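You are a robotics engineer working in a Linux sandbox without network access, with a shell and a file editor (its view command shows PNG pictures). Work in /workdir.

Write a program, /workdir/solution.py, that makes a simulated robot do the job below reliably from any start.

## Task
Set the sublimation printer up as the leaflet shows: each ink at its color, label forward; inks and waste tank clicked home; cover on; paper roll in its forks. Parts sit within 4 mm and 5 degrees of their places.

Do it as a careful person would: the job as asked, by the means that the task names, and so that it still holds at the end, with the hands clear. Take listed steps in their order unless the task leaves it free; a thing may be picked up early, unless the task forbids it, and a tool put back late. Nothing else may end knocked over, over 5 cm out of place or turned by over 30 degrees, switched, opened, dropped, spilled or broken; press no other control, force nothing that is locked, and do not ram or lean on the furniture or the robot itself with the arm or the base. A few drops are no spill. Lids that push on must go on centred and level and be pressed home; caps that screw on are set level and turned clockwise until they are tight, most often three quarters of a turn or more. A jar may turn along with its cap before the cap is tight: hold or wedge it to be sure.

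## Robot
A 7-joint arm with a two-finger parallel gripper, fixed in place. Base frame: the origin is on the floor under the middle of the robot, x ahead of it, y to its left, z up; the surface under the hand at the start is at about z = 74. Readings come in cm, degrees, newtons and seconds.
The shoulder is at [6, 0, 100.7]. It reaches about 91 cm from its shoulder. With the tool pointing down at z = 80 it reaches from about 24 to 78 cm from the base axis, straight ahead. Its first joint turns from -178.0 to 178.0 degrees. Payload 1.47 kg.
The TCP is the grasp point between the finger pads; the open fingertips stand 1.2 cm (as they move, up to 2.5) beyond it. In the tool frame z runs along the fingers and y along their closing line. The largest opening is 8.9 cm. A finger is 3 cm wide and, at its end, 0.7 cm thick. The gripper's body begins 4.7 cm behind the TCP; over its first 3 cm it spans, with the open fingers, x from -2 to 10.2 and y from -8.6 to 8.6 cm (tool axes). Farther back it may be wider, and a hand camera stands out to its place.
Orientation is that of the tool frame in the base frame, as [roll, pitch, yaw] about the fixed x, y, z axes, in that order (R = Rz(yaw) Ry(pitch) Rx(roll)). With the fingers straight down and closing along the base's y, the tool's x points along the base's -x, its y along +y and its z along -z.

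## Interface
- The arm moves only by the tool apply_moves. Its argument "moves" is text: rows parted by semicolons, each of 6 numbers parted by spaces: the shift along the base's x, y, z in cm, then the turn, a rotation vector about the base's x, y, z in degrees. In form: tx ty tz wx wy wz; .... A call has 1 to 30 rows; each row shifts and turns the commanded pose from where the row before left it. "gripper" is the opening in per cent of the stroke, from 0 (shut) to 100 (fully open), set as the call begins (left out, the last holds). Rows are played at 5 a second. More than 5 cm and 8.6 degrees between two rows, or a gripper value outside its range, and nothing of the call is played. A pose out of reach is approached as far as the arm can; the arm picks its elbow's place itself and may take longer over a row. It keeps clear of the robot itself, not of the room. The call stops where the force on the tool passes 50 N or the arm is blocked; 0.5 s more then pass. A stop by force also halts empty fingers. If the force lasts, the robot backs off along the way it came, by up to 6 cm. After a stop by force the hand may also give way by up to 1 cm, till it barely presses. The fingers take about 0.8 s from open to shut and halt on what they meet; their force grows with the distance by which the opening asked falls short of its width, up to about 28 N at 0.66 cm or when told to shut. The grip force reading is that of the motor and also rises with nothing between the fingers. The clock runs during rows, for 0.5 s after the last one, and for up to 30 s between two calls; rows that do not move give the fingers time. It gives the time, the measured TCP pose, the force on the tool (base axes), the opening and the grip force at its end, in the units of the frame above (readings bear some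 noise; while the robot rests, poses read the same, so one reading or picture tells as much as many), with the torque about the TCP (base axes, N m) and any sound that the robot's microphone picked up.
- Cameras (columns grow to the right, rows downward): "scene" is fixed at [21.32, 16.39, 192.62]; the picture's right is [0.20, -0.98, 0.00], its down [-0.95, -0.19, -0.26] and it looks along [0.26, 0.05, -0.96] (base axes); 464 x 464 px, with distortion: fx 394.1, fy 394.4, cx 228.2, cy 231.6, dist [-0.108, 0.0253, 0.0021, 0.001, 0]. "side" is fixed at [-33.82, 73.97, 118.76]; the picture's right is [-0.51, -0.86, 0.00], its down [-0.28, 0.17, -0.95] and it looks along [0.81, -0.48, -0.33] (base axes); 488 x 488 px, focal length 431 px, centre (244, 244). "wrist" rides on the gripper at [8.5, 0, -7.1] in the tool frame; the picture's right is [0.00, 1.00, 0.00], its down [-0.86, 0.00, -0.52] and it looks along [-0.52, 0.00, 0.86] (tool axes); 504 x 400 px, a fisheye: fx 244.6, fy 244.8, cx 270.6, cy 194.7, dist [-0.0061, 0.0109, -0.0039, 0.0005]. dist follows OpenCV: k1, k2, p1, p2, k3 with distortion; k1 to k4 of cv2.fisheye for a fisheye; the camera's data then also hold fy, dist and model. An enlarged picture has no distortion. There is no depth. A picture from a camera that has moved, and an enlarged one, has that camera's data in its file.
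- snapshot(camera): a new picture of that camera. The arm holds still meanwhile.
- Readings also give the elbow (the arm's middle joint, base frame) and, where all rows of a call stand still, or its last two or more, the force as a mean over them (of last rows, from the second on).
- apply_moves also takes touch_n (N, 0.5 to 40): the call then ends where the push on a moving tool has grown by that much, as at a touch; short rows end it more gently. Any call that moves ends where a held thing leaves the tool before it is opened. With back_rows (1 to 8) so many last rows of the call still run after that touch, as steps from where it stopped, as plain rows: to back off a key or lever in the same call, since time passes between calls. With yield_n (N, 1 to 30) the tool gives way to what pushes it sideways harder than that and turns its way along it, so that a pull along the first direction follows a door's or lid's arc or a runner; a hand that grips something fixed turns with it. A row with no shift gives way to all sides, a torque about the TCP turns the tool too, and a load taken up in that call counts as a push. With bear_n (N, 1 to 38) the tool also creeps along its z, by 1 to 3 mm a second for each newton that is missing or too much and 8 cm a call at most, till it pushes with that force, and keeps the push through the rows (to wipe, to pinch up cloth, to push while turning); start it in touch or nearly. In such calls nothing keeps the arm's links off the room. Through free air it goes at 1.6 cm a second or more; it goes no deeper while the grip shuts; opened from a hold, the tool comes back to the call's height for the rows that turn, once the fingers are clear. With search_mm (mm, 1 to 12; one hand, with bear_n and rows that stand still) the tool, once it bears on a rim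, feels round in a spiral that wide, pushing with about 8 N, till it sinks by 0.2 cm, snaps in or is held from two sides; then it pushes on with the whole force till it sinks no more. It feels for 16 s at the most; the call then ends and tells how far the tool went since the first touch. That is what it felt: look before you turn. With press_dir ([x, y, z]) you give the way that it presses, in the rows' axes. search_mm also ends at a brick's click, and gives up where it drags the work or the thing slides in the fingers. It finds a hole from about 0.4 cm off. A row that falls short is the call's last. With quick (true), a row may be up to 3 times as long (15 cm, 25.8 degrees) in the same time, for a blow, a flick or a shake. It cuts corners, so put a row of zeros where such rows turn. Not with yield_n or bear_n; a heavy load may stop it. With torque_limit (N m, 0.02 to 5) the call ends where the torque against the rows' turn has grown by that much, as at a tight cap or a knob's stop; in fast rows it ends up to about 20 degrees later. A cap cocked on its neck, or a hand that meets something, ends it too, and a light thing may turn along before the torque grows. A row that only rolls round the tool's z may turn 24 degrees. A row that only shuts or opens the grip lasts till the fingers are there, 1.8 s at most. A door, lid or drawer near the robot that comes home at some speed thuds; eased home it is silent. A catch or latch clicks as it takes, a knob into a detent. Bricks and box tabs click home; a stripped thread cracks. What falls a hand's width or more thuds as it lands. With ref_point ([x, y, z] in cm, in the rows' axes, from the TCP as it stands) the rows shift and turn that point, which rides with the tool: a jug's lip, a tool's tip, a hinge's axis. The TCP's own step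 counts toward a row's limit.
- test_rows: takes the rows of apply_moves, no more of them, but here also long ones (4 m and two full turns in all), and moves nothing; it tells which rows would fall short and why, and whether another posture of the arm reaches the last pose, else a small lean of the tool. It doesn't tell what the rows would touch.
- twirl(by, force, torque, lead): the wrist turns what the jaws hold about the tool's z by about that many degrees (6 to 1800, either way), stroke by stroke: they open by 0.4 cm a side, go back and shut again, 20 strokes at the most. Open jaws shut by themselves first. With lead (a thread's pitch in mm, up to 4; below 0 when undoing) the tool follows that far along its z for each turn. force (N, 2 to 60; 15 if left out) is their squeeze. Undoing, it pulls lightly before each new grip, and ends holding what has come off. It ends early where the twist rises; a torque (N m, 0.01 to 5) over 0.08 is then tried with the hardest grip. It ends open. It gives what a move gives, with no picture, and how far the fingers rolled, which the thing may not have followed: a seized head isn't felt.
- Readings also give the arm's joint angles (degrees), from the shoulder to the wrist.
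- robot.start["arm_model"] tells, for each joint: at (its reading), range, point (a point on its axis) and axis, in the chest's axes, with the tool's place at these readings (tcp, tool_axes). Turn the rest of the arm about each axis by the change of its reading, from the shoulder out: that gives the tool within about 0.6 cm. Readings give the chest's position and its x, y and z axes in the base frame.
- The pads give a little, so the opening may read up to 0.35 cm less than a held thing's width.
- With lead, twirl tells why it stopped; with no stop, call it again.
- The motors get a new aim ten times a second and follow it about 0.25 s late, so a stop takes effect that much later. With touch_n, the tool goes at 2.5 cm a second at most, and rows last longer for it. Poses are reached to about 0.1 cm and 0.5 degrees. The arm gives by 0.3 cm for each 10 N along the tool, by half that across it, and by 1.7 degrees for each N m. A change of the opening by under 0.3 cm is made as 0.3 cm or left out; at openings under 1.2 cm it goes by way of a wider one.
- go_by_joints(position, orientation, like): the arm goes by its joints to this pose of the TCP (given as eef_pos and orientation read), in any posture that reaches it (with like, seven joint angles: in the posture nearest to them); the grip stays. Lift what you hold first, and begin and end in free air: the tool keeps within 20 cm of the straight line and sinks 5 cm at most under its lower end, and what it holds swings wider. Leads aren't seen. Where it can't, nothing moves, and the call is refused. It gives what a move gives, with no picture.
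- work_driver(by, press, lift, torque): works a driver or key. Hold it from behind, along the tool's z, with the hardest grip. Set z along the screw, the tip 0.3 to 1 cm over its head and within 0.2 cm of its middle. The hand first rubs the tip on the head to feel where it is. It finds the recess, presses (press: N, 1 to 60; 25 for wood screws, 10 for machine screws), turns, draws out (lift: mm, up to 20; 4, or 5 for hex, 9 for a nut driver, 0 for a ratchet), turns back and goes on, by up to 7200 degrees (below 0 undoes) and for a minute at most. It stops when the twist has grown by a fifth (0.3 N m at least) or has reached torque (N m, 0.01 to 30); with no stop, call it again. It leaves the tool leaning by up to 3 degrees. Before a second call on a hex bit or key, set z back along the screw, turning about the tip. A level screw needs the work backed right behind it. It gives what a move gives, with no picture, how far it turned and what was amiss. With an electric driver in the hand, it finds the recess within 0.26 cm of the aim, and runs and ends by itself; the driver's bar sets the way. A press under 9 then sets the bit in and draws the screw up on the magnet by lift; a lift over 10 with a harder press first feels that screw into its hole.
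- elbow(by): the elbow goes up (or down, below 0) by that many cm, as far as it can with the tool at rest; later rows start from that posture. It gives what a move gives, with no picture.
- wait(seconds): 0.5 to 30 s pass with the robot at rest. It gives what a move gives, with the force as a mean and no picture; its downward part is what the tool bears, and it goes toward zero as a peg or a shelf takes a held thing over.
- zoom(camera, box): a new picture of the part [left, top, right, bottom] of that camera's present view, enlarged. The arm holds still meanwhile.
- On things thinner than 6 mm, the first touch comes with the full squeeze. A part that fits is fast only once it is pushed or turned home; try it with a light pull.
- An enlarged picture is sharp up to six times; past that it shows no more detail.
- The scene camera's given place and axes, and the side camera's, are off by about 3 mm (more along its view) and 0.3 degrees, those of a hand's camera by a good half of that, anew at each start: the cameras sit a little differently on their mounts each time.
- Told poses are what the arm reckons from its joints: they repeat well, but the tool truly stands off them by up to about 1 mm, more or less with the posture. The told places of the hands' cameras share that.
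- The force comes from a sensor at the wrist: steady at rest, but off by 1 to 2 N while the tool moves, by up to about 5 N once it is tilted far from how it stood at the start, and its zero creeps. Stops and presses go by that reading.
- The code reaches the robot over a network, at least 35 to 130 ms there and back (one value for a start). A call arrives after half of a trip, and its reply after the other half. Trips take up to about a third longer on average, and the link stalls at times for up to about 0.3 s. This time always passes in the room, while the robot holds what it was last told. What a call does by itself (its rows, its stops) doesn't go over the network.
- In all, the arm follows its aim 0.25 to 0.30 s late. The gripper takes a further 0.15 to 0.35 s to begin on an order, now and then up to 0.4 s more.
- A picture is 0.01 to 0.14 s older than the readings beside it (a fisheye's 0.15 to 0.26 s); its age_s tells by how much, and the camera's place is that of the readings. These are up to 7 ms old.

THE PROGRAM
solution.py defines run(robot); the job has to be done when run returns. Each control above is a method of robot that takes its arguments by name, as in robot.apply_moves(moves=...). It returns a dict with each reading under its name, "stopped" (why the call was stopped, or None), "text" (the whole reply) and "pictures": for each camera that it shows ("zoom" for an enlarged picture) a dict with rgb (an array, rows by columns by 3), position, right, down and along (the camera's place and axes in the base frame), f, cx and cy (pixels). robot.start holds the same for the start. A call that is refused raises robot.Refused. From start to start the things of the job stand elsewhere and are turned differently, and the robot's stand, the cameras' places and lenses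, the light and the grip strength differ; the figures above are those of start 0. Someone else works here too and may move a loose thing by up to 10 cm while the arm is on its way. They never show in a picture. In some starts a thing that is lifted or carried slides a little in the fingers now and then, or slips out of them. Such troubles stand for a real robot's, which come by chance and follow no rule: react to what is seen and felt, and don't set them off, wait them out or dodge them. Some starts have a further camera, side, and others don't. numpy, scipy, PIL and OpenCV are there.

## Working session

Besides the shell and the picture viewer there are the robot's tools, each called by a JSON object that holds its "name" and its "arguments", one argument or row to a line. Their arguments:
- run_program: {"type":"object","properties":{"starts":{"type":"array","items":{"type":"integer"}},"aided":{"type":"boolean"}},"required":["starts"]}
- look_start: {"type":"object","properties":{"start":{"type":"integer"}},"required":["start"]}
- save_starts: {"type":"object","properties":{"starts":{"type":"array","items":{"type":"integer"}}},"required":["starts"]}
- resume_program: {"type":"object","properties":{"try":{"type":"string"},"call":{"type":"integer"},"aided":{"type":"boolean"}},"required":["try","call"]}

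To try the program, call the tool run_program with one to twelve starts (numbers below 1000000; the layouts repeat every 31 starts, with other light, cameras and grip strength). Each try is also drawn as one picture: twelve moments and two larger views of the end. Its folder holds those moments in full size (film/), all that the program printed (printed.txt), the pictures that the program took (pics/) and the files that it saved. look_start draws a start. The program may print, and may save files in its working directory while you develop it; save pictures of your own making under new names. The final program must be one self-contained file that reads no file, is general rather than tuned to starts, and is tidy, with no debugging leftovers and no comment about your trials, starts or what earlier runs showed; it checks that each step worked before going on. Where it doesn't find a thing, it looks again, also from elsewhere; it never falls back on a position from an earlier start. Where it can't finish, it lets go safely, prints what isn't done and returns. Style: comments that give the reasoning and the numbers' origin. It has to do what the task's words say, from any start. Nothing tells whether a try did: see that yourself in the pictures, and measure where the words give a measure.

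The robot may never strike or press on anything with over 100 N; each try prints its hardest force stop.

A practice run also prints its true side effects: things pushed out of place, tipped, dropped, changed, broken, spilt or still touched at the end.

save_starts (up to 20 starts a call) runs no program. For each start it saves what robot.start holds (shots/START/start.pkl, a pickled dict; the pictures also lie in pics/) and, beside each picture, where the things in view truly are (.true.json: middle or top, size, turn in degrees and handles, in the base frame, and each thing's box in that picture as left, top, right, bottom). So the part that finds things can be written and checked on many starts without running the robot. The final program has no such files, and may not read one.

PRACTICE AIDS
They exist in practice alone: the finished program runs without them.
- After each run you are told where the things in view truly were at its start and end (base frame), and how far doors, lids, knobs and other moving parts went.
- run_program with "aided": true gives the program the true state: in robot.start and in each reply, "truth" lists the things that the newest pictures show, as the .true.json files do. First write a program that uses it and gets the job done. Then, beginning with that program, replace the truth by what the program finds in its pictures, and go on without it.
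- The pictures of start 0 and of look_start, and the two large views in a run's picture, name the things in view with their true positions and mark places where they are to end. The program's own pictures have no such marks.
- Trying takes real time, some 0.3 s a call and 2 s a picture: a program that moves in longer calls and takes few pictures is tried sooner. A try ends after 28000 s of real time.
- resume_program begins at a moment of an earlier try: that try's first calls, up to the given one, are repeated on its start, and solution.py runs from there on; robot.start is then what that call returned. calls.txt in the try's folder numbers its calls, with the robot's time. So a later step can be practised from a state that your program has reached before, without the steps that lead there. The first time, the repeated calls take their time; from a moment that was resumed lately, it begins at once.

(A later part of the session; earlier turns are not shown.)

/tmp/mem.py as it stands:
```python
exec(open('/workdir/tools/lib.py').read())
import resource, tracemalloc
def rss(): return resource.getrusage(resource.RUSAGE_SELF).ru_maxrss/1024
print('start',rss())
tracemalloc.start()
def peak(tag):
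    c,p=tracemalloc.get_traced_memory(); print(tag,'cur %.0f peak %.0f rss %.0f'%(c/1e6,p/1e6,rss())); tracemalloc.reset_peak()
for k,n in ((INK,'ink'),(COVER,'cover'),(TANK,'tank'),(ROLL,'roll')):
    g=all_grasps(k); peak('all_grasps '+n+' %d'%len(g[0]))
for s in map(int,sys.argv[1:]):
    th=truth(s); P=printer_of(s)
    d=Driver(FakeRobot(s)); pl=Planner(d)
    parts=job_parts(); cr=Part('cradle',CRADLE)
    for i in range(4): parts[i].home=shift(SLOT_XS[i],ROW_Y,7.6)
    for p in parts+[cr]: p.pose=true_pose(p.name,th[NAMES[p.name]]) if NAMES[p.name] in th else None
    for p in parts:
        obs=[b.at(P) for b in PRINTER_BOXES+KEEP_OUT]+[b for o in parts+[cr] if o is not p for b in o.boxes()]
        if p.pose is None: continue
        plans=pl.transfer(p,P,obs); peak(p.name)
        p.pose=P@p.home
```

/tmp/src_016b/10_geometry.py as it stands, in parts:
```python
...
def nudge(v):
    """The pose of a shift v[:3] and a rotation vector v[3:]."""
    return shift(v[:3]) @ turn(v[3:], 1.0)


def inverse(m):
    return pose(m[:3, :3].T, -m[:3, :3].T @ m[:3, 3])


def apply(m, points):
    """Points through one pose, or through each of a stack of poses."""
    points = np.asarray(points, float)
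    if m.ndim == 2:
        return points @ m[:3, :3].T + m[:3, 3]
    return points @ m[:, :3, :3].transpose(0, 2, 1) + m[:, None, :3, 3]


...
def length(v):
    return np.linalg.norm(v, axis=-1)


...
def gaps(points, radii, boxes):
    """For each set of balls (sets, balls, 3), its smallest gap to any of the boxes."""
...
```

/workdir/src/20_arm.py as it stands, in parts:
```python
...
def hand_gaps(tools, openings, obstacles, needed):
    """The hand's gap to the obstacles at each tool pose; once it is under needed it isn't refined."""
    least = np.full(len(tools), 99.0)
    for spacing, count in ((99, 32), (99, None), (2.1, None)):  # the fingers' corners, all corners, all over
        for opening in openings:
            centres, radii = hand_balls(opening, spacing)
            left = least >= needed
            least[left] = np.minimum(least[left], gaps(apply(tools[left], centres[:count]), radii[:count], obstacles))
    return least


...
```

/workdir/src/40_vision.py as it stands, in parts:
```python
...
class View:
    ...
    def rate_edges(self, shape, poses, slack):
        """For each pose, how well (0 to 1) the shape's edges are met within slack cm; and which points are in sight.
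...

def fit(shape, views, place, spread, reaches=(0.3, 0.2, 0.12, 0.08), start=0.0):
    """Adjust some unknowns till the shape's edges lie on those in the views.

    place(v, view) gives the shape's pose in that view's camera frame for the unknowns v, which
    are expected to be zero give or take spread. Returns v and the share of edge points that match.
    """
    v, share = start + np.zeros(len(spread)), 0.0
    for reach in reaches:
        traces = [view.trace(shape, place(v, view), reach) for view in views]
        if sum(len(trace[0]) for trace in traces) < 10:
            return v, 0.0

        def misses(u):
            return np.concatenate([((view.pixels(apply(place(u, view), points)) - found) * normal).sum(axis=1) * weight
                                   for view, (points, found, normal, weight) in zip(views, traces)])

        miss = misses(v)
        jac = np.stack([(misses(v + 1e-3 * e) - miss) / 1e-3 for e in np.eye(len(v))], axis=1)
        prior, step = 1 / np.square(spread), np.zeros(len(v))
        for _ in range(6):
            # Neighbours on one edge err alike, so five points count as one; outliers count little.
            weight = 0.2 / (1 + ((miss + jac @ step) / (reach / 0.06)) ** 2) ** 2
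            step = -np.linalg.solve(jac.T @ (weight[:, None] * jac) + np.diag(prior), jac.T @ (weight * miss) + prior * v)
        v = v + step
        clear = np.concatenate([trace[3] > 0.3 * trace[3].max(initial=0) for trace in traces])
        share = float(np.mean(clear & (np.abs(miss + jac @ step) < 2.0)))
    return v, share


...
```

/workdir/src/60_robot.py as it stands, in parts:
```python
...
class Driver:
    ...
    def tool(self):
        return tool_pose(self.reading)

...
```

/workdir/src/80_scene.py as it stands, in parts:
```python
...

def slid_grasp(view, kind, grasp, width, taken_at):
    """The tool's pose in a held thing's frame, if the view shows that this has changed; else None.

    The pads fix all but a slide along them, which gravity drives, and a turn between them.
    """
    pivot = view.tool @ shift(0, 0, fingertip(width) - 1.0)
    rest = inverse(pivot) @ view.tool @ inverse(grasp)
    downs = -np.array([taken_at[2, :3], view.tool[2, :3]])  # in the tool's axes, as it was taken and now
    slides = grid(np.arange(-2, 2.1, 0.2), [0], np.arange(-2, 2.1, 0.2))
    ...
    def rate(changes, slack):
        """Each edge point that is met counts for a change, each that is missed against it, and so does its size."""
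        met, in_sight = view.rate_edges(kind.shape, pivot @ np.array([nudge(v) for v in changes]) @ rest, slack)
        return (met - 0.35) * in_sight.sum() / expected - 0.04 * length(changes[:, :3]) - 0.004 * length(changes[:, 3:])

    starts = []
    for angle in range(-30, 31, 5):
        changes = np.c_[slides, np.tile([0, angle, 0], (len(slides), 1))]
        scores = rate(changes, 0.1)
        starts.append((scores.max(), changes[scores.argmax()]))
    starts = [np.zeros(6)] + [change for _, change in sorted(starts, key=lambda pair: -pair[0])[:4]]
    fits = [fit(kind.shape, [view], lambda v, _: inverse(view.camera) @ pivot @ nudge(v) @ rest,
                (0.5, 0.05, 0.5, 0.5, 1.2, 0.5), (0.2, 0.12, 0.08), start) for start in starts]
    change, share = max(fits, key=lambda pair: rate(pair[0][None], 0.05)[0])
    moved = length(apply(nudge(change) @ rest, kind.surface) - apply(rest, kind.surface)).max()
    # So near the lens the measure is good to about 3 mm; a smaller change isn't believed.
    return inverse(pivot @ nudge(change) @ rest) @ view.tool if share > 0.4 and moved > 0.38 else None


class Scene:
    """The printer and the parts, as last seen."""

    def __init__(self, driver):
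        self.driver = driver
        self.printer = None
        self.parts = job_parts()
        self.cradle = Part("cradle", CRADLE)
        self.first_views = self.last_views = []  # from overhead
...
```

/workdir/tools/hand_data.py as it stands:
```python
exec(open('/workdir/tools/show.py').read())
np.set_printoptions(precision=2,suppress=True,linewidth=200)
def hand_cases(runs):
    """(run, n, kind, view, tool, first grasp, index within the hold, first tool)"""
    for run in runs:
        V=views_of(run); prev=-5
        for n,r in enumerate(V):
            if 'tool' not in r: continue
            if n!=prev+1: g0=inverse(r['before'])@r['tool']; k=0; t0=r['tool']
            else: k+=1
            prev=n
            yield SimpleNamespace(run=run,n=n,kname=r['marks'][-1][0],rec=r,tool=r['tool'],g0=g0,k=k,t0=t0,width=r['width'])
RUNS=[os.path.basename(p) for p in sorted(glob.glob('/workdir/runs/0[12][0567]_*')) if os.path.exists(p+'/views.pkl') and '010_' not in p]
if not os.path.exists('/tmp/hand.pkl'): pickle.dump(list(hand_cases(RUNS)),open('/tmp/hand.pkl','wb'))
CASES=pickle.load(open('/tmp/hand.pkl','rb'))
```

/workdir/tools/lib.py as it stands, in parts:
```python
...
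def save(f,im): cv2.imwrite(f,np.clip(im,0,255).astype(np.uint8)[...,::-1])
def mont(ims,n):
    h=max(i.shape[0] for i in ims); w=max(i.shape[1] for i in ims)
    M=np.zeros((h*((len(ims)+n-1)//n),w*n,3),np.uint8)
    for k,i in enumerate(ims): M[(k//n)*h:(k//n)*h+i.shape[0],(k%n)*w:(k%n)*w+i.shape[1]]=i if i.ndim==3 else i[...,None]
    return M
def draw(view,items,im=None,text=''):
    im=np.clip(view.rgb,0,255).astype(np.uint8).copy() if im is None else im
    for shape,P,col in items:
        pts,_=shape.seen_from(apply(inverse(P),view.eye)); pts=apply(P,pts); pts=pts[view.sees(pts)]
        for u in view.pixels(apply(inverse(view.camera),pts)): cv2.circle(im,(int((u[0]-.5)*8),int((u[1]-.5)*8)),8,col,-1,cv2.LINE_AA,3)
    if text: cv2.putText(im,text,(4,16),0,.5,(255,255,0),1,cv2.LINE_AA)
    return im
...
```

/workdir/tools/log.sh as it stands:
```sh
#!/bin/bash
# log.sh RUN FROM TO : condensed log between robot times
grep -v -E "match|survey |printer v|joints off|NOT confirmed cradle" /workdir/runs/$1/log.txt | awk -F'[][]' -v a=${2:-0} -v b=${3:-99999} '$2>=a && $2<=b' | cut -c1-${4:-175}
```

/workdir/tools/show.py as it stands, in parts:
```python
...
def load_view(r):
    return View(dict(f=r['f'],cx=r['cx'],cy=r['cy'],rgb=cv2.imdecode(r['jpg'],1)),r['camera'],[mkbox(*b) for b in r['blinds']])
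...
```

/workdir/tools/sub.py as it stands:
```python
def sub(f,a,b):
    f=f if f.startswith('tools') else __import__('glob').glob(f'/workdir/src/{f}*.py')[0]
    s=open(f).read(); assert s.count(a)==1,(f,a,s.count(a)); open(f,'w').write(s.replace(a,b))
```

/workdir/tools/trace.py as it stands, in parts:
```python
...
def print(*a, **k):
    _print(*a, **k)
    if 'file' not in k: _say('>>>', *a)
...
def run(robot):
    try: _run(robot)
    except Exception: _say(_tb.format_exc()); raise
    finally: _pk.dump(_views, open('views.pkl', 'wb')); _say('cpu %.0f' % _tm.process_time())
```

```bash
cd /workdir && python /tmp/h5.py INK 2; python /tmp/h5.py ROLL 2; python tools/show.py 016_start7 72 73 74 75 81 92
```

```text
  015_start1/14 k1 w5.0 x 0.26 z 0.74 p -1.2 sh0.99 m0.83 r 0.64 | x 0.29 z 0.72 p -1.9 sh1.00 m0.85 r 0.66
  015_start1/15 k2 w5.0 x 0.26 z 0.74 p -1.0 sh0.98 m0.82 r 0.64 | x 0.30 z 0.71 p -1.8 sh0.99 m0.84 r 0.65
  015_start1/16 k3 w5.0 x 0.18 z 0.77 p -0.8 sh0.99 m0.82 r 0.64 | x 0.20 z 0.75 p -1.3 sh1.00 m0.84 r 0.64
  015_start4/39 k1 w5.0 x 0.01 z 0.59 p -0.3 sh0.99 m0.62 r 0.57 | x 0.00 z 0.60 p -0.5 sh0.99 m0.63 r 0.56
  015_start4/43 k1 w5.0 x 0.16 z 0.46 p -0.4 sh1.00 m0.52 r 0.51 | x-0.30 z 0.76 p  7.7 sh0.85 m1.15 r 0.56
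  015_start4/53 k1 w5.0 x 0.14 z 0.42 p  0.6 sh1.00 m0.49 r 0.62 | x 0.13 z 0.43 p  1.0 sh1.00 m0.52 r 0.61
  015_start4/59 k1 w5.0 x 0.59 z 0.12 p  1.4 sh0.97 m0.73 r 0.63 | x 0.44 z 0.28 p  5.3 sh1.00 m0.90 r 0.63
  015_start4/60 k2 w5.0 x 0.61 z 0.13 p  1.4 sh0.86 m0.73 r 0.65 | x 0.45 z 0.29 p  5.3 sh1.00 m0.91 r 0.63
  015_start4/61 k3 w5.0 x 0.41 z 0.14 p  1.4 sh0.97 m0.54 r 0.62 | x 0.31 z 0.24 p  3.8 sh1.00 m0.64 r 0.60
  015_start9/49 k1 w5.0 x 0.04 z 0.09 p  0.4 sh0.89 m0.12 r 0.50 | x-0.13 z 0.14 p  5.0 sh0.97 m0.44 r 0.50
 016_start11/25 k1 w5.0 x 0.33 z 0.00 p -0.1 sh0.92 m0.34 r 0.62 | x 0.22 z 0.10 p  1.9 sh1.00 m0.38 r 0.62
 016_start11/59 k5 w5.0 x-0.12 z 0.14 p -0.1 sh0.50 m0.19 r 0.14 | x-0.12 z 0.14 p -0.1 sh0.50 m0.19 r 0.14
 016_start11/60 k6 w5.0 x-0.02 z 0.15 p -0.1 sh0.52 m0.17 r 0.03 | x-0.02 z 0.15 p -0.2 sh0.52 m0.17 r 0.03
 016_start13/14 k1 w5.0 x 0.05 z 0.57 p -0.4 sh0.94 m0.60 r 0.58 | x 0.08 z 0.52 p  0.4 sh0.91 m0.55 r 0.57
 016_start13/17 k0 w5.0 x-0.29 z 0.48 p  0.2 sh1.00 m0.57 r 0.63 | x-0.07 z 0.27 p -3.1 sh1.00 m0.51 r 0.62
 016_start13/18 k1 w5.0 x-0.04 z 0.44 p -0.6 sh1.00 m0.49 r 0.64 | x-0.02 z 0.43 p -1.0 sh1.00 m0.50 r 0.64
 016_start13/19 k2 w5.0 x-0.05 z 0.42 p -0.7 sh1.00 m0.47 r 0.63 | x-0.03 z 0.41 p -1.0 sh1.00 m0.48 r 0.64
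 016_start13/20 k3 w5.0 x-0.03 z 0.42 p -0.7 sh0.98 m0.48 r 0.64 | x-0.01 z 0.41 p -1.1 sh0.98 m0.49 r 0.63
 016_start13/21 k4 w5.0 x-0.07 z 0.41 p -0.6 sh1.00 m0.46 r 0.64 | x-0.06 z 0.40 p -0.9 sh1.00 m0.46 r 0.63
 016_start13/22 k5 w5.0 x-0.64 z 0.79 p -1.3 sh0.94 m1.12 r 0.63 | x-0.56 z 0.75 p -2.9 sh0.94 m1.16 r 0.63
 016_start13/33 k1 w5.0 x 0.07 z 0.85 p -0.5 sh1.00 m0.89 r 0.65 | x 0.11 z 0.73 p -0.2 sh1.00 m0.75 r 0.65
 016_start13/34 k2 w5.0 x 0.08 z 0.88 p -0.7 sh1.00 m0.93 r 0.65 | x 0.09 z 0.88 p -1.0 sh1.00 m0.94 r 0.65
 016_start13/39 k0 w5.0 x-0.05 z 0.09 p -0.0 sh0.25 m0.11 r-0.23 | x-0.06 z 0.10 p -0.1 sh0.25 m0.12 r-0.23
 016_start13/56 k1 w5.0 x 0.10 z 0.00 p  1.0 sh0.98 m0.21 r 0.64 | x 0.29 z-0.15 p -2.4 sh0.98 m0.43 r 0.63
 016_start13/71 k1 w5.0 x 0.13 z 0.32 p -0.8 sh1.00 m0.40 r 0.60 | x 0.14 z 0.31 p -0.4 sh1.00 m0.37 r 0.60
  016_start2/34 k1 w5.0 x 0.29 z 0.09 p -0.3 sh0.97 m0.31 r 0.61 | x 0.20 z 0.11 p  2.2 sh0.98 m0.38 r 0.61
  016_start2/40 k1 w5.0 x-0.27 z 0.50 p -2.1 sh0.77 m0.74 r 0.35 | x 0.04 z 0.21 p -4.8 sh0.85 m0.56 r 0.51
  016_start3/39 k2 w5.0 x 0.14 z 0.06 p  0.9 sh1.00 m0.22 r 0.25 | x-0.33 z 0.33 p  4.6 sh0.92 m0.68 r 0.25
  016_start3/40 k3 w5.0 x-0.19 z 0.30 p  0.9 sh0.95 m0.41 r 0.22 | x-0.33 z 0.37 p  4.7 sh0.90 m0.72 r 0.24
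  016_start3/50 k1 w5.0 x 0.19 z 0.06 p  0.4 sh0.72 m0.24 r 0.49 | x-0.00 z 0.12 p  5.6 sh0.86 m0.46 r 0.51
  016_start7/14 k1 w5.0 x 0.06 z 0.59 p -0.6 sh0.99 m0.63 r 0.47 | x 0.03 z 0.64 p -1.3 sh0.97 m0.72 r 0.48
  016_start7/18 k1 w5.0 x 0.66 z 0.28 p  0.4 sh0.99 m0.74 r 0.64 | x 0.65 z 0.28 p  0.5 sh0.99 m0.75 r 0.64
  016_start7/37 k1 w5.0 x 0.26 z-0.04 p  0.2 sh0.98 m0.28 r 0.51 | x 0.08 z 0.00 p  5.3 sh0.91 m0.54 r 0.52
  016_start7/53 k1 w5.0 x-0.27 z 0.73 p  0.6 sh0.97 m0.82 r 0.48 | x-0.28 z 0.73 p  0.6 sh0.96 m0.82 r 0.48
 017_start15/49 k0 w5.0 x 0.22 z 0.08 p  0.6 sh0.84 m0.28 r 0.53 | x 0.04 z 0.15 p  5.4 sh0.95 m0.48 r 0.56
  017_start6/22 k0 w2.2 x-0.06 z 0.61 p  0.2 sh1.00 m0.63 r 0.22 | x-0.13 z 0.39 p  5.6 sh0.94 m0.75 r 0.35
  017_start6/23 k1 w2.2 x 0.04 z 0.48 p -1.3 sh0.89 m0.58 r 0.26 | x-0.01 z 0.14 p  4.5 sh0.89 m0.45 r 0.28
  017_start6/24 k2 w2.2 x 0.07 z 0.37 p -1.7 sh0.96 m0.51 r 0.30 | x-0.14 z 0.43 p  5.7 sh0.91 m0.79 r 0.42
  017_start6/25 k3 w2.2 x 0.06 z 0.36 p -1.3 sh0.91 m0.46 r 0.23 | x-0.14 z 0.43 p  5.8 sh0.93 m0.80 r 0.37
  017_start6/26 k4 w2.2 x 0.04 z 0.34 p -0.9 sh0.91 m0.41 r 0.25 | x-0.15 z 0.41 p  5.6 sh0.99 m0.77 r 0.34
  017_start6/27 k5 w2.2 x 0.08 z 0.37 p -1.6 sh0.95 m0.50 r 0.27 | x-0.12 z 0.41 p  5.8 sh0.91 m0.77 r 0.39
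  017_start6/28 k6 w2.2 x 0.08 z 0.32 p -0.7 sh0.91 m0.39 r 0.30 | x-0.12 z 0.41 p  5.8 sh0.97 m0.78 r 0.42
  017_start6/38 k0 w2.2 x 0.34 z 0.20 p -0.5 sh0.95 m0.42 r 0.28 | x 0.26 z-0.04 p  5.2 sh0.91 m0.76 r 0.38
  017_start6/39 k1 w2.2 x 0.36 z 0.18 p -0.5 sh0.98 m0.43 r 0.26 | x 0.27 z-0.05 p  5.2 sh0.92 m0.78 r 0.37
  017_start6/40 k2 w2.2 x 0.37 z 0.20 p -0.4 sh0.98 m0.44 r 0.29 | x 0.28 z-0.02 p  5.2 sh0.97 m0.78 r 0.38
  017_start6/41 k3 w2.2 x 0.33 z 0.16 p -0.4 sh0.98 m0.39 r 0.29 | x 0.24 z-0.06 p  5.2 sh0.93 m0.75 r 0.41
  017_start6/42 k4 w2.2 x 0.33 z 0.17 p -0.5 sh0.98 m0.40 r 0.25 | x 0.25 z-0.06 p  4.9 sh0.91 m0.74 r 0.32
  017_start6/43 k5 w2.2 x 0.35 z 0.18 p -0.5 sh0.97 m0.43 r 0.27 | x 0.26 z-0.05 p  5.2 sh0.90 m0.77 r 0.36
  017_start6/44 k6 w2.2 x 0.34 z 0.19 p -0.5 sh0.97 m0.42 r 0.27 | x 0.25 z-0.04 p  5.2 sh0.94 m0.75 r 0.39
  017_start6/54 k0 w2.2 x 0.21 z-0.19 p  0.3 sh0.90 m0.32 r 0.17 | x 0.10 z-0.16 p  4.6 sh0.96 m0.63 r 0.28
  017_start6/55 k1 w2.2 x 0.28 z-0.16 p  0.9 sh0.88 m0.40 r 0.19 | x 0.15 z-0.19 p  4.7 sh0.87 m0.68 r 0.33
  017_start6/62 k0 w5.0 x 0.20 z 0.02 p  0.0 sh0.84 m0.21 r 0.56 | x 0.01 z 0.17 p  3.9 sh0.98 m0.40 r 0.56
  017_start7/13 k0 w5.0 x 0.07 z 0.64 p -0.4 sh0.99 m0.67 r 0.47 | x 0.05 z 0.68 p -1.0 sh0.88 m0.75 r 0.46
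  017_start7/16 k0 w5.0 x-1.04 z 1.01 p -0.7 sh0.68 m1.51 r 0.12 | x-0.27 z 0.73 p-11.2 sh0.89 m1.61 r 0.48
  017_start7/64 k0 w5.0 x 0.57 z 0.30 p  0.9 sh0.97 m0.71 r 0.47 | x 0.33 z 0.44 p  6.0 sh0.99 m0.87 r 0.48
  017_start8/101k0 w5.0 x 0.28 z-0.00 p  0.6 sh0.98 m0.33 r 0.58 | x 0.22 z 0.01 p  2.0 sh0.95 m0.40 r 0.59
 020_start11/29 k0 w5.0 x 0.26 z 0.07 p  1.1 sh1.00 m0.36 r 0.63 | x 0.23 z 0.09 p  2.0 sh1.00 m0.39 r 0.62
 020_start17/16 k0 w5.0 x 0.03 z 0.20 p  0.9 sh1.00 m0.29 r 0.62 | x-0.03 z 0.23 p  2.3 sh1.00 m0.38 r 0.62
 020_start17/26 k0 w5.0 x 0.41 z 0.25 p  0.6 sh1.00 m0.53 r 0.61 | x 0.39 z 0.26 p  1.2 sh0.95 m0.54 r 0.61
 020_start17/27 k1 w5.0 x 0.42 z 0.23 p  0.6 sh1.00 m0.53 r 0.50 | x 0.41 z 0.24 p  0.9 sh1.00 m0.55 r 0.50
 020_start17/40 k0 w7.0 x-0.47 z 0.35 p  1.8 sh0.93 m0.70 r 0.43 | x-0.45 z 0.33 p  2.1 sh0.92 m0.68 r 0.44
 020_start18/16 k0 w5.0 x 0.57 z 0.41 p  0.4 sh0.76 m0.74 r 0.64 | x 0.48 z 0.45 p  2.4 sh1.00 m0.78 r 0.66
 020_start18/31 k0 w5.0 x 0.27 z-0.11 p -0.1 sh0.94 m0.29 r 0.62 | x 0.12 z 0.10 p  3.6 sh0.92 m0.47 r 0.63
 020_start19/27 k0 w5.0 x 0.25 z 0.01 p  1.1 sh1.00 m0.35 r 0.63 | x 0.20 z 0.03 p  2.2 sh1.00 m0.40 r 0.63
 020_start19/29 k2 w5.0 x 0.27 z-0.02 p  1.0 sh1.00 m0.36 r 0.60 | x 0.23 z-0.00 p  2.0 sh1.00 m0.41 r 0.60
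 020_start19/38 k2 w5.0 x 0.25 z-0.20 p  0.8 sh0.89 m0.39 r 0.61 | x 0.13 z-0.04 p  2.3 sh1.00 m0.34 r 0.62
 020_start19/52 k0 w5.0 x 0.35 z-0.15 p -0.3 sh0.86 m0.40 r 0.63 | x 0.17 z 0.02 p  2.5 sh1.00 m0.38 r 0.62
 020_start20/13 k0 w5.0 x 0.03 z 0.41 p -0.5 sh0.97 m0.44 r 0.58 | x 0.03 z 0.42 p -0.3 sh0.99 m0.44 r 0.58
  020_start8/13 k0 w5.0 x 0.18 z-0.07 p  0.1 sh0.84 m0.21 r 0.64 | x 0.29 z-0.13 p -2.1 sh1.00 m0.40 r 0.62
261
  016_start2/67 k1 w5.0 x-0.11 z 0.16 p  0.5 sh0.92 m0.32 r 0.49 | x-0.14 z 0.25 p  0.9 sh0.95 m0.52 r 0.50
 020_start11/52 k0 w5.0 x-0.01 z 0.09 p  0.2 sh0.97 m0.13 r 0.55 | x-0.13 z 0.26 p  1.9 sh0.92 m0.74 r 0.55
 020_start21/45 k0 w5.0 x 0.10 z-0.13 p  0.3 sh0.95 m0.24 r 0.50 | x-0.07 z 0.27 p  3.2 sh0.77 m1.06 r 0.50
  020_start8/59 k0 w5.0 x-0.05 z-0.23 p  0.8 sh0.88 m0.40 r 0.36 | x-0.05 z-0.23 p  0.8 sh0.87 m0.40 r 0.36
24
```

View /tmp/a.png

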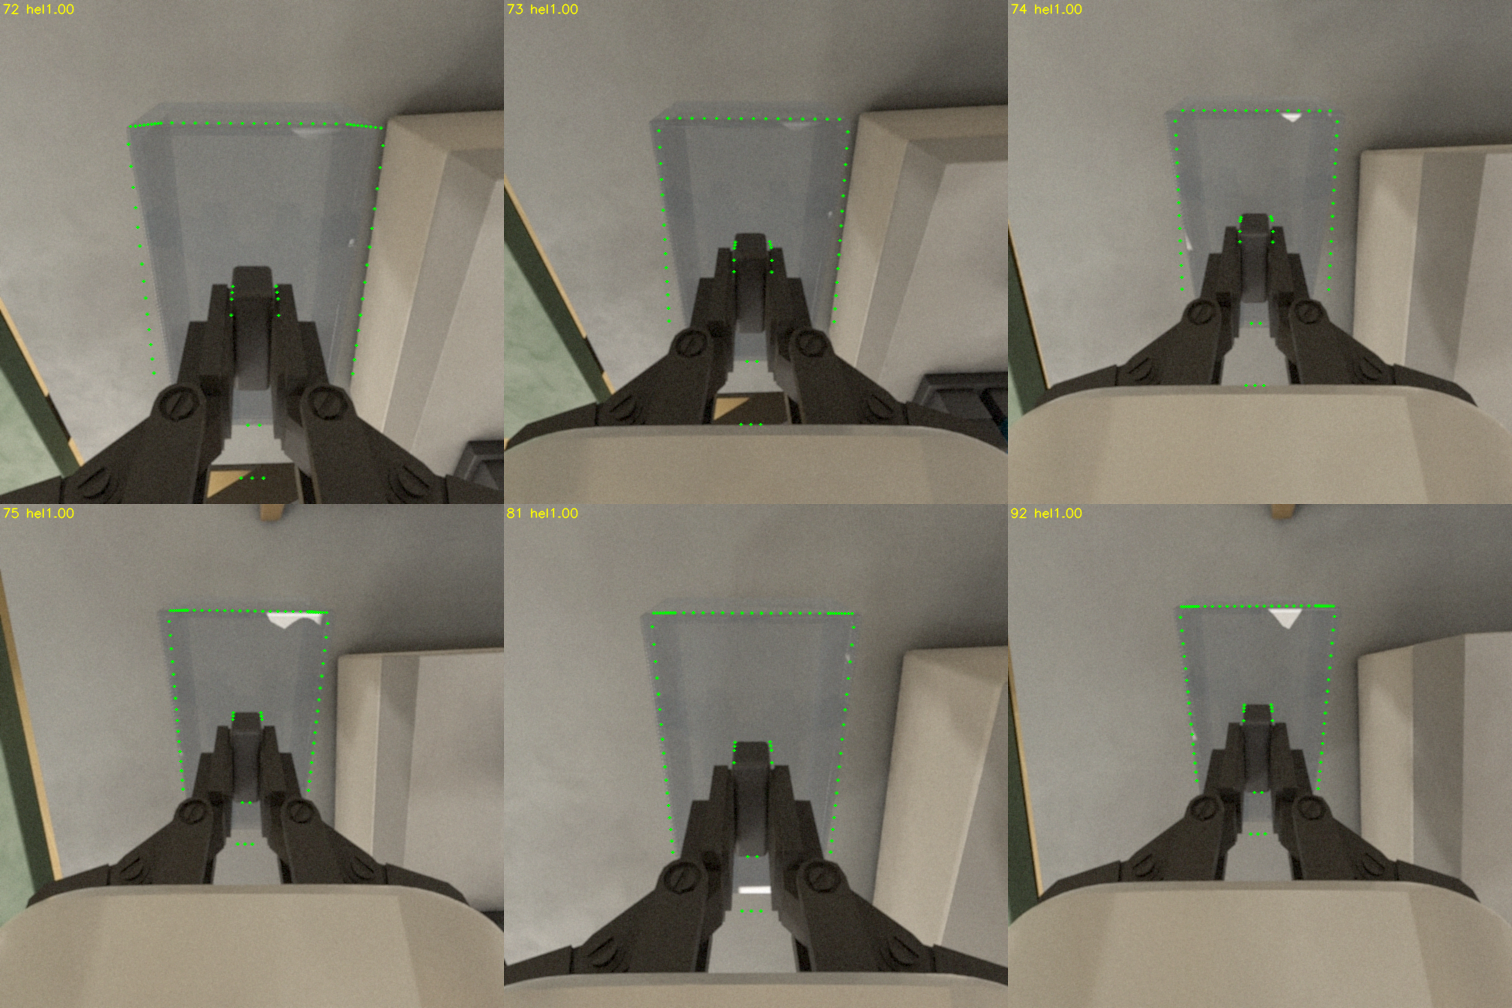

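```bash
cd /workdir && cp -r src /tmp/src_020 && cat > /tmp/e.py <<'E'
exec(open('tools/sub.py').read())
sub('80','''        """Each edge point that is met counts for a change, each that is missed against it, and so does its size."""
        met, in_sight = view.rate_edges(kind.shape, pivot @ np.array([nudge(v) for v in changes]) @ rest, slack)
        return (met - 0.35) * in_sight.sum() / expected - 0.04 * length(changes[:, :3]) - 0.004 * length(changes[:, 3:])

    starts = []
    for angle in range(-30, 31, 5):
        changes = np.c_[slides, np.tile([0, angle, 0], (len(slides), 1))]
        scores = rate(changes, 0.1)
        starts.append((scores.max(), changes[scores.argmax()]))
    starts = [np.zeros(6)] + [change for _, change in sorted(starts, key=lambda pair: -pair[0])[:4]]
    fits = [fit(kind.shape, [view], lambda v, _: inverse(view.camera) @ pivot @ nudge(v) @ rest,
                (0.5, 0.05, 0.5, 0.5, 1.2, 0.5), (0.2, 0.12, 0.08), start) for start in starts]
    change, share''','''        """Each edge point that is met counts for a change, each that is missed against it, and so does its size.

        Seen from so near, a small turn looks much like a slide; so a turn has to fit clearly better.
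        """
        met, in_sight = view.rate_edges(kind.shape, pivot @ np.array([nudge(v) for v in changes]) @ rest, slack)
        turned = length(changes[:, 3:])
        return ((met - 0.35) * in_sight.sum() / expected - 0.04 * length(changes[:, :3])
                - 0.003 * turned - 0.07 * np.clip(turned - 1.5, 0, 1))

    starts = []
    for angle in range(-30, 31, 3):
        changes = np.c_[slides, np.tile([0, angle, 0], (len(slides), 1))]
        scores = rate(changes, 0.1)
        starts.append((scores.max() + (angle == 0), changes[scores.argmax()]))
    fits = []
    for start in [np.zeros(6)] + [change for _, change in sorted(starts, key=lambda pair: -pair[0])[:6]]:
        v, share = fit(kind.shape, [view], lambda v, _: inverse(view.camera) @ pivot @ nudge(start + v) @ rest,
                       (0.5, 0.05, 0.5, 0.5, 1.2, 0.5), (0.2, 0.12, 0.08))
        fits.append((start + v, share))
    change, share''')
sub('40','''reaches=(0.3, 0.2, 0.12, 0.08), start=0.0):''','''reaches=(0.3, 0.2, 0.12, 0.08)):''')
sub('40','''v, share = start + np.zeros(len(spread)), 0.0''','''v, share = np.zeros(len(spread)), 0.0''')
sub('20','''            left = least >= needed
            least[left] = np.minimum(least[left], gaps(apply(tools[left], centres[:count]), radii[:count], obstacles))
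''','''            left = np.flatnonzero(least >= needed)
            for some in np.array_split(left, len(left) // 300 + 1):  # in lots, to spare memory
                least[some] = np.minimum(least[some], gaps(apply(tools[some], centres[:count]), radii[:count], obstacles))
''')
E
python /tmp/e.py && cat > /tmp/h5.py <<'E'
exec(open('/workdir/tools/hand_data.py').read())
def get(path,name):
    src=open(path).read(); a=src.index('def slid_grasp'); b=src.index('class Scene')
    return src[a:b].replace('return inverse(pivot @ nudge(change) @ rest) @ view.tool if share > 0.4 and moved > 0.38 else None','return change,share,moved,rate(change[None],0.05)[0]').replace('def slid_grasp','def '+name)
exec(get('/workdir/src/80_scene.py','sg_new'))
for c in CASES:
    if c.kname!=sys.argv[1] or (c.k>1 and c.run[:3]!='020') or (c.k>1 and c.kname=='INK'): continue
    v=load_view(c.rec); v.tool=c.tool; K=globals()[c.kname]
    n=sg_new(v,K,c.g0,c.width,c.t0)
    f=lambda r:f"x{r[0][0]:5.2f} z{r[0][2]:5.2f} p{r[0][4]:5.1f} sh{r[1]:.2f} m{r[2]:.2f} r{r[3]:5.2f}"
    if n[2]>.38 or n[1]<.6: print(f"{c.run:>12}/{c.n:<3}k{c.k} w{c.width:.1f}",f(n))
E
for k in COVER TANK ROLL INK; do echo $k; python /tmp/h5.py $k; done; python /tmp/mem.py 12; grep -n " 55[0-9]\.[0-9] s" runs/020_start8/calls.txt
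```

```text
COVER
  015_start4/118k1 w1.3 x-0.01 z 0.55 p  0.4 sh0.96 m0.62 r 0.33
 017_start15/54 k0 w6.8 x-0.06 z 0.30 p  5.4 sh0.91 m1.20 r 0.70
 020_start17/47 k0 w1.3 x 0.04 z 0.27 p-10.6 sh0.83 m1.78 r 0.27
 020_start17/48 k1 w1.3 x 0.04 z 0.31 p-10.5 sh0.85 m1.79 r 0.28
 020_start17/49 k2 w1.3 x 0.05 z 0.33 p-10.4 sh0.85 m1.79 r 0.28
 020_start17/50 k3 w1.3 x 0.07 z 0.30 p-10.0 sh0.76 m1.69 r 0.28
 020_start17/51 k4 w1.3 x 0.07 z 0.27 p-10.1 sh0.78 m1.66 r 0.24
 020_start17/52 k5 w1.3 x 0.06 z 0.21 p-10.5 sh0.95 m1.70 r 0.30
 020_start17/53 k6 w1.3 x 0.07 z 0.77 p -9.5 sh0.97 m2.02 r 0.35
 020_start17/63 k0 w1.3 x-0.29 z 0.80 p-10.9 sh0.77 m2.44 r 0.17
TANK
ROLL
  020_start8/59 k0 w5.0 x-0.05 z-0.23 p  0.8 sh0.88 m0.40 r 0.36
INK
  015_start1/14 k1 w5.0 x 0.25 z 0.75 p -1.1 sh1.00 m0.83 r 0.64
  015_start4/39 k1 w5.0 x 0.00 z 0.60 p -0.4 sh0.99 m0.62 r 0.57
  015_start4/43 k1 w5.0 x-0.01 z 0.58 p  2.4 sh0.94 m0.71 r 0.55
  015_start4/53 k1 w5.0 x 0.14 z 0.42 p  0.6 sh1.00 m0.49 r 0.62
  015_start4/59 k1 w5.0 x 0.61 z 0.13 p  1.0 sh0.78 m0.71 r 0.63
 016_start11/55 k1 w5.0 x 0.14 z 0.13 p  3.1 sh0.92 m0.40 r 0.54
 016_start13/14 k1 w5.0 x 0.05 z 0.58 p -0.5 sh0.94 m0.61 r 0.58
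 016_start13/17 k0 w5.0 x-0.19 z 0.31 p -0.6 sh0.75 m0.41 r 0.62
 016_start13/18 k1 w5.0 x-0.04 z 0.44 p -0.6 sh1.00 m0.49 r 0.64
 016_start13/33 k1 w5.0 x 0.12 z 0.73 p -0.7 sh0.82 m0.78 r 0.64
 016_start13/39 k0 w5.0 x-0.05 z 0.09 p -0.0 sh0.25 m0.11 r-0.23
 016_start13/71 k1 w5.0 x 0.13 z 0.32 p -0.8 sh1.00 m0.40 r 0.60
  016_start2/40 k1 w5.0 x-0.60 z 0.83 p  5.5 sh0.82 m1.25 r 0.45
  016_start7/14 k1 w5.0 x 0.05 z 0.60 p -0.6 sh0.99 m0.64 r 0.47
  016_start7/18 k1 w5.0 x 0.66 z 0.28 p  0.3 sh0.99 m0.74 r 0.64
  016_start7/53 k1 w5.0 x-0.29 z 0.76 p  0.3 sh0.90 m0.83 r 0.49
  017_start6/22 k0 w2.2 x-0.07 z 0.62 p  0.3 sh1.00 m0.64 r 0.22
  017_start6/23 k1 w2.2 x-0.02 z 0.66 p  0.2 sh0.98 m0.67 r 0.25
  017_start6/38 k0 w2.2 x 0.26 z-0.04 p  5.3 sh0.90 m0.77 r 0.33
  017_start6/39 k1 w2.2 x 0.27 z-0.06 p  5.5 sh0.93 m0.81 r 0.31
  017_start6/54 k0 w2.2 x 0.10 z-0.17 p  4.2 sh0.87 m0.60 r 0.20
  017_start6/55 k1 w2.2 x 0.14 z-0.19 p  4.1 sh0.91 m0.62 r 0.27
  017_start7/13 k0 w5.0 x 0.06 z 0.66 p -0.6 sh0.95 m0.71 r 0.47
  017_start7/16 k0 w5.0 x-0.41 z 0.79 p -8.9 sh0.91 m1.58 r 0.38
  017_start7/64 k0 w5.0 x 0.57 z 0.30 p  0.8 sh0.96 m0.71 r 0.47
 020_start17/26 k0 w5.0 x 0.41 z 0.24 p  0.6 sh1.00 m0.53 r 0.61
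 020_start17/27 k1 w5.0 x 0.43 z 0.23 p  0.5 sh1.00 m0.53 r 0.51
 020_start17/40 k0 w7.0 x-0.48 z 0.36 p  1.7 sh0.92 m0.71 r 0.42
 020_start18/16 k0 w5.0 x 0.58 z 0.41 p  0.3 sh0.76 m0.73 r 0.65
 020_start19/36 k0 w5.0 x 0.26 z-0.17 p  1.0 sh0.88 m0.40 r 0.63
 020_start20/13 k0 w5.0 x 0.03 z 0.40 p -0.3 sh0.97 m0.42 r 0.59
start 83.6640625
all_grasps ink 26296 cur 4 peak 25 rss 115
all_grasps cover 7428 cur 5 peak 26 rss 123
all_grasps tank 18666 cur 8 peak 28 rss 123
all_grasps roll 3950 cur 9 peak 14 rss 123
black ink cur 11 peak 34 rss 131
cyan ink cur 11 peak 33 rss 132
magenta ink cur 11 peak 33 rss 132
yellow ink cur 11 peak 33 rss 132
cover cur 11 peak 29 rss 132
waste tank cur 11 peak 32 rss 132
paper roll cur 11 peak 29 rss 132
326:326 553.6 s apply_moves
327:327 555.5 s apply_moves
328:328 556.6 s wait
329:329 556.7 s zoom
330:330 558.7 s apply_moves
```

```bash
cd /workdir && cat > /tmp/h6.py <<'E'
exec(open('/workdir/tools/hand_data.py').read())
ims=[]
for a in sys.argv[1:]:
    run,n=a.split('/'); c=[c for c in CASES if c.run==run and c.n==int(n)][0]
    v=load_view(c.rec); v.tool=c.tool; K=globals()[c.kname]
    g=slid_grasp(v,K,c.g0,c.width,c.t0)
    im=(255*(cv2.imdecode(c.rec['jpg'],1)/255.)**0.6).astype(np.uint8)
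    im=draw(v,[(K.shape,c.tool@inverse(c.g0),(255,0,0))]+([(K.shape,c.tool@inverse(g),(0,255,0))] if g is not None else []),im,a); ims.append(im)
save('/tmp/a.png',mont(ims,3))
E
python /tmp/h6.py 017_start15/54 016_start2/40 017_start6/38 017_start7/16 020_start17/47 020_start19/36; tools/log.sh 017_start15 0 9999 | grep -A8 "in hand v54"; tools/log.sh 020_start19 380 620
```

```text
[622]   in hand v54 [0. 0. 0. 0. 0. 0.] w 6.81
[630]     apply_moves z 88.57 F [0.1 0.  0.9] w 6.81  stopped in row 25: the force on the tool
[633] ADVANCE cover
[637]   offset cover [ 0.09 -0.05  0.02] 0.3 deg
[637] ADVANCE waste tank
[642] TAKE waste tank
[642] PLAN waste tank 202 cost 1.6 w 1.4 lean 0/0 drop 0.8 home [ 12.  -3.   2. 136.   0.  47. -35.] [  22.   10.    4.  109.   -1.   61. -109.]
[670] SET_DOWN 
[676]   in hand v58 [0. 0. 0. 0. 0. 0.] w 1.40
[383] SET_DOWN 
[390]     carried (-9, -19, 14) (-8, -14, 19) (-7, -10, 23) (-6, -5, 27) (-6, -5, 23)
[391]   in hand v27 [0. 0. 0. 0. 0. 0.] w 5.02
[398]     apply_moves z 91.02 F [-0.3 -0.3  0. ] w 5.02  stopped in row 8: the force on the tool 
[400]   in hand v28 [0. 0. 0. 0. 0. 0.] w 5.02
[406]     apply_moves z 91.02 F [-0.5 -0.2  0.1] w 5.02  stopped in row 8: the force on the tool 
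[408]   in hand v29 [0. 0. 0. 0. 0. 0.] w 5.02
[415]     apply_moves z 89.25 F [ 0.  -0.3 -0.1] w 5.02  stopped in row 14: the force on the tool
[418] ADVANCE magenta ink
[424]   label True [-7.79 -5.03  9.88  0.51 -0.   -0.13]
[424]   offset magenta ink [0.02 0.15 2.28] 0.5 deg
[424] PRESS magenta ink
[424]   offset magenta ink [0.02 0.15 2.28] 0.5 deg
[434]     apply_moves z 93.22 F [ 0.  -0.3 -0.2] w 0.00  stopped in row 6: the force on the tool 
[437]     apply_moves z 92.61 F [-1.5 -0.1  8.5] w 0.00  
[438]     apply_moves z 92.54 F [-2.1  0.1 13. ] w 0.00  
[439]     apply_moves z 92.45 F [-3.7  0.4 17.8] w 0.00  
[440]     apply_moves z 91.86 F [-1.7 -0.8 14.6] w 0.00  
[441]     apply_moves z 91.46 F [-0.8 -0.5 14.9] w 0.00  
[442]     apply_moves z 91.05 F [-1.3 -0.6 14.7] w 0.00 snap 
[445] ADVANCE yellow ink
[453]   label True x up
[453] TAKE yellow ink
[453] PLAN yellow ink 493 cost 4.3 w 5.0 lean 0/0 drop 0.0 [ 3.03  7.75 11.8  -0.87 -0.5   0.  ] [ 23.  33.   5.  93.  -3.  54. -16.] [  -9.   25.    6.   94.   -3.   61. -122
[485] SET_DOWN 
[496]     carried (-31, 2, 18) (-26, 2, 19) (-21, 3, 20) (-16, 4, 21) (-10, 5, 22) (-5, 5, 23) (0, 6, 24) (0, 6, 16)
[497]   in hand v33 [0. 0. 0. 0. 0. 0.] w 5.02
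[501]     apply_moves z 87.71 F [0.1 0.  0.9] w 5.02  stopped in row 9: the force on the tool 
[504] ADVANCE yellow ink
[508] TAKE yellow ink
[508] PLAN yellow ink 16 cost 2.9 w 5.0 lean 45/45 drop 1.9 home [ 10.  13.  -0. 114. -58.  52. 107.] [-25.  10.   4. 110.  41.  82.  55.]
[536] SET_DOWN 
[541]     carried (-2, 2, 19) (-2, -2, 23) (-3, -5, 23)
[542]   in hand v36 [0. 0. 0. 0. 0. 0.] w 5.02
[549]     apply_moves z 90.95 F [ 0.1 -0.6  0.4] w 5.02  stopped in row 8: the force on the tool 
[552]   in hand v37 [0. 0. 0. 0. 0. 0.] w 5.02
[556]     apply_moves z 90.95 F [-0.4 -0.5  0.8] w 5.02  stopped in row 9: the force on the tool 
[558]   in hand v38 [ 0.27 -0.01 -0.2   0.    0.82  0.03] w 5.02
[560]     carried (-3, -5, 23)
[566]     apply_moves z 90.92 F [ 0.1 -0.6  0.1] w 5.02  stopped in row 9: the force on the tool 
[569]   in hand v39 [0. 0. 0. 0. 0. 0.] w 5.02
[574]     apply_moves z 90.96 F [-0.4 -0.5  0.1] w 5.02  stopped in row 8: the force on the tool 
[576]   in hand v40 [0. 0. 0. 0. 0. 0.] w 5.02
[582]     apply_moves z 90.65 F [-0.2 -0.7 -0.4] w 5.02  stopped in row 9: the force on the tool 
[584]   in hand v41 [0. 0. 0. 0. 0. 0.] w 5.02
[590]     apply_moves z 90.93 F [-0.3 -0.4  0.4] w 5.02  stopped in row 9: the force on the tool 
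[592]   in hand v42 [0. 0. 0. 0. 0. 0.] w 5.02
[598]     apply_moves z 90.92 F [ 0.2 -0.6  0.1] w 5.02  stopped in row 9: the force on the tool 
[599] >>> yellow ink: it doesn't go in
[599] RECOVER 
[606]     carried (-3, -2, 23) (-2, 2, 23) (-2, 5, 21)
[613]     apply_moves z 87.67 F [ 0.2 -0.1  0.9] w 5.02  stopped in row 19: the force on the tool
[616] SURVEY
[620] ADVANCE yellow ink
```

View /tmp/a.png

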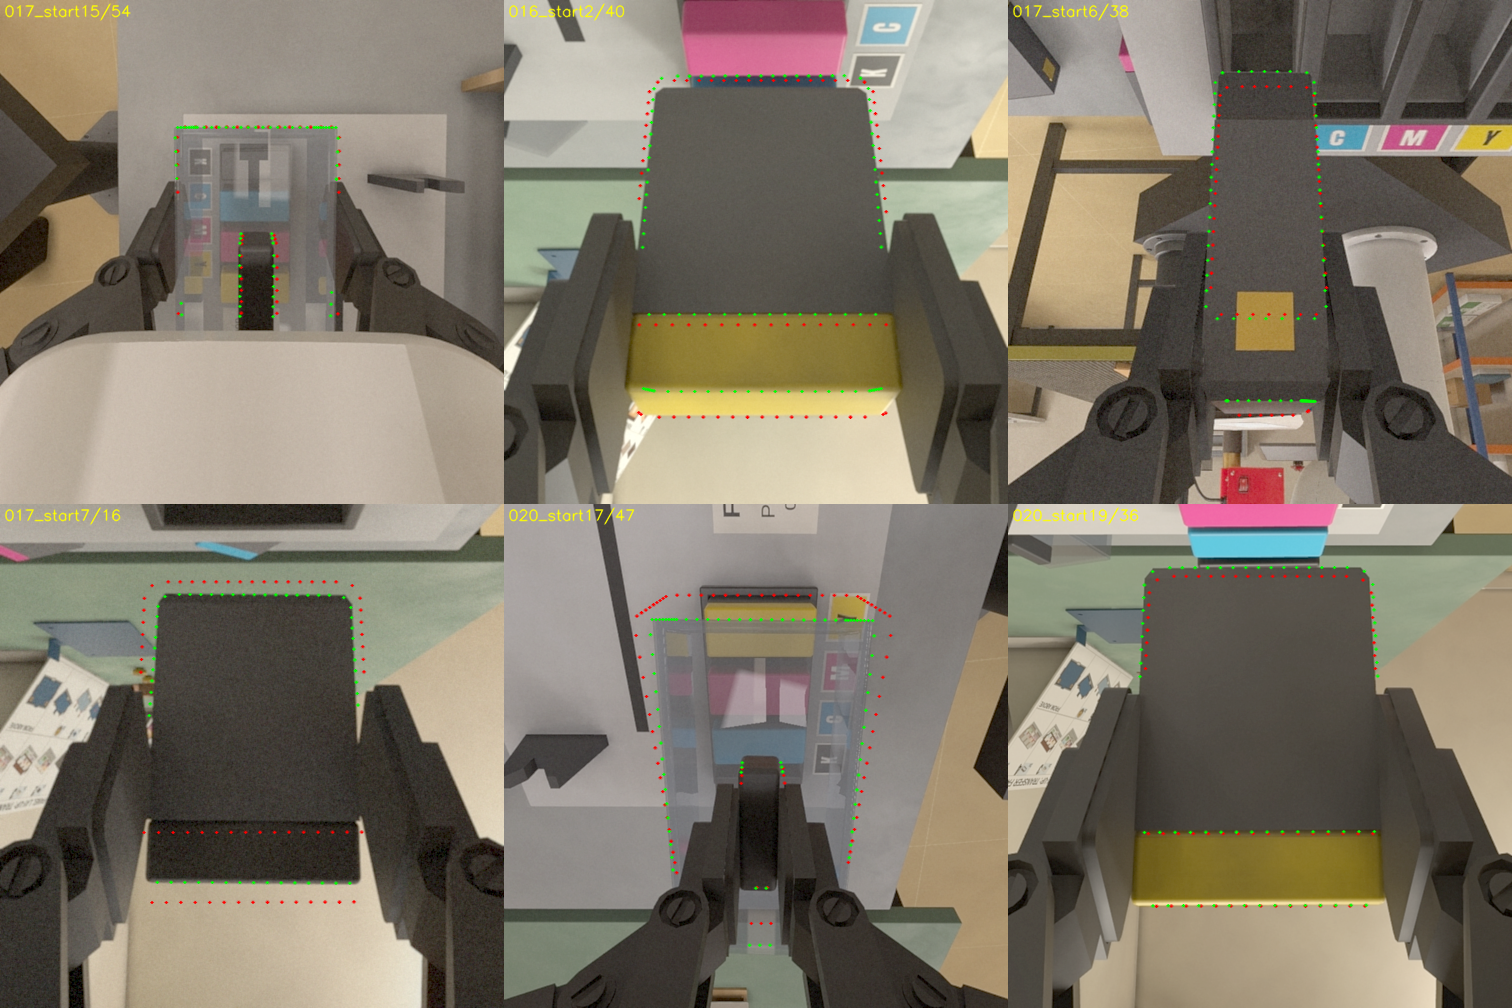

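```bash
cd /workdir && diff -rq src /tmp/src_020; grep -n " 54[6-9]\.[0-9] s\| 55[0-2]\.[0-9] s" runs/020_start19/calls.txt; cp solution.py /tmp/solution_020.py
cat > /workdir/solution.py <<'E'
import numpy as np
def run(robot):
    s = robot.start
    print(s["eef_pos"], s["orientation"], s["wrist_force"], s["width"])
    r = robot.apply_moves(moves="0 0 0 0 0 0;0 0 0 0 0 0;0 0 0 0 0 0", bear_n=8, search_mm=6, press_dir=[0, 0, -1])
    print(r["text"])
    print({k: v for k, v in r.items() if k not in ("text", "pictures")})
    r = robot.wait(seconds=0.5)
    print(r["eef_pos"], r["wrist_force"])
    robot.snapshot(camera="wrist")
E
```

```text
Files src/20_arm.py and /tmp/src_020/20_arm.py differ
Files src/40_vision.py and /tmp/src_020/40_vision.py differ
Files src/80_scene.py and /tmp/src_020/80_scene.py differ
323:323 547.0 s apply_moves
324:324 549.3 s apply_moves
325:325 550.5 s apply_moves
326:326 551.5 s wait
327:327 551.6 s zoom
```

{"name": "resume_program", "arguments": {
  "try": "020_start19",
  "call": 324
}}

```text
start 19: the program ran to its end; ended at 557 s after 3 calls; force stops 0; side effects: pr yellow is still touched; picture: runs/021_start19/film.png
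truly, at the start (base frame, cm): ink bay cover middle [71.7, 29.1, 76.9], turned 110.0 degrees; transfer paper roll middle [59.3, -40.7, 77.7], turned 9.0 degrees; waste ink tank middle [68.4, -29.3, 76.9], turned -123.0 degrees; black ink cartridge middle [65.8, 18.1, 75.1], turned -150.0 degrees; cyan ink cartridge middle [39.0, -7.5, 75.1], turned -175.0 degrees; magenta ink cartridge middle [40.2, 2.8, 75.1], turned -70.0 degrees; yellow ink cartridge middle [59.9, 27.1, 75.1], turned -135.0 degrees; sublimation printer middle [58.3, -4.0, 81.8], turned -90.0 degrees
truly, at the end (base frame, cm): ink bay cover middle [71.7, 29.1, 76.9], turned 110.0 degrees; transfer paper roll middle [59.3, -40.7, 77.7], turned 9.0 degrees; waste ink tank middle [68.4, -29.3, 76.9], turned -123.0 degrees; black ink cartridge middle [53.1, 9.8, 85.0], turned -90.0 degrees; cyan ink cartridge middle [53.1, 6.8, 85.0], turned -90.0 degrees; magenta ink cartridge middle [53.1, 3.8, 85.1], turned -90.0 degrees; yellow ink cartridge middle [53.0, 0.8, 86.7], turned -90.0 degrees; sublimation printer middle [58.3, -4.0, 81.8], turned -90.0 degrees; leaflet middle [91.7, -4.0, 97.3], turned -90.0 degrees; roll cradle middle [59.3, -40.7, 75.1], turned -81.0 degrees
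[53.01, -1.36, 90.95] [179.7, 44.9, -90.1] [0.1, -0.6, 0.4] 5.02
time: 556.2
eef_pos: [52.97, -0.99, 88.52]
orientation: [-178.7, 45.0, -89.0]
wrist_force: [0.6, -0.7, -0.4]
mean force: [-0.15, -0.86, 4.66]
ft_torque: [0.11, -0.07, 0.0]
width: 5.02
grasp_force: 28.0
joint angles: [-22.4, 16.6, 3.0, 116.4, 44.2, 71.2, 46.1]
elbow: [18.51, -4.87, 127.3]
joints allow a turn about the tool's z of: [130.0, -220.0]
the tool went since the first touch: [-0.07, 0.37, -2.42]
chest position: [0.0, 0.01, 100.68]
chest axes: [[1.0, 0.0, 0.0], [0.0, 1.0, 0.0], [0.0, 0.0, 1.0]]
stopped in row 3: it sank and bears again, or is held from two sides; the commanded pose is now the measured one
{'stopped': 'stopped in row 3: it sank and bears again, or is held from two sides; the commanded pose is now the measured one', 'time': 556.2, 'eef_pos': [52.97, -0.99, 88.52], 'orientation': [-178.7, 45.0, -89.0], 'wrist_force': [0.6, -0.7, -0.4], 'mean force': [-0.15, -0.86, 4.66], 'ft_torque': [0.11, -0.07, 0.0], 'width': 5.02, 'grasp_force': 28.0, 'joint angles': [-22.4, 16.6, 3.0, 116.4, 44.2, 71.2, 46.1], 'elbow': [18.51, -4.87, 127.3], "joints allow a turn about the tool's z of": [130.0, -220.0], 'the tool went since the first touch': [-0.07, 0.37, -2.42], 'chest position': [0.0, 0.01, 100.68], 'chest axes': [[1.0, 0.0, 0.0], [0.0, 1.0, 0.0], [0.0, 0.0, 1.0]], 'stopped in row 3': 'it sank and bears again, or is held from two sides; the commanded pose is now the measured one'}
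[52.97, -0.98, 88.53] [0.1, -0.1, -1.0]
```

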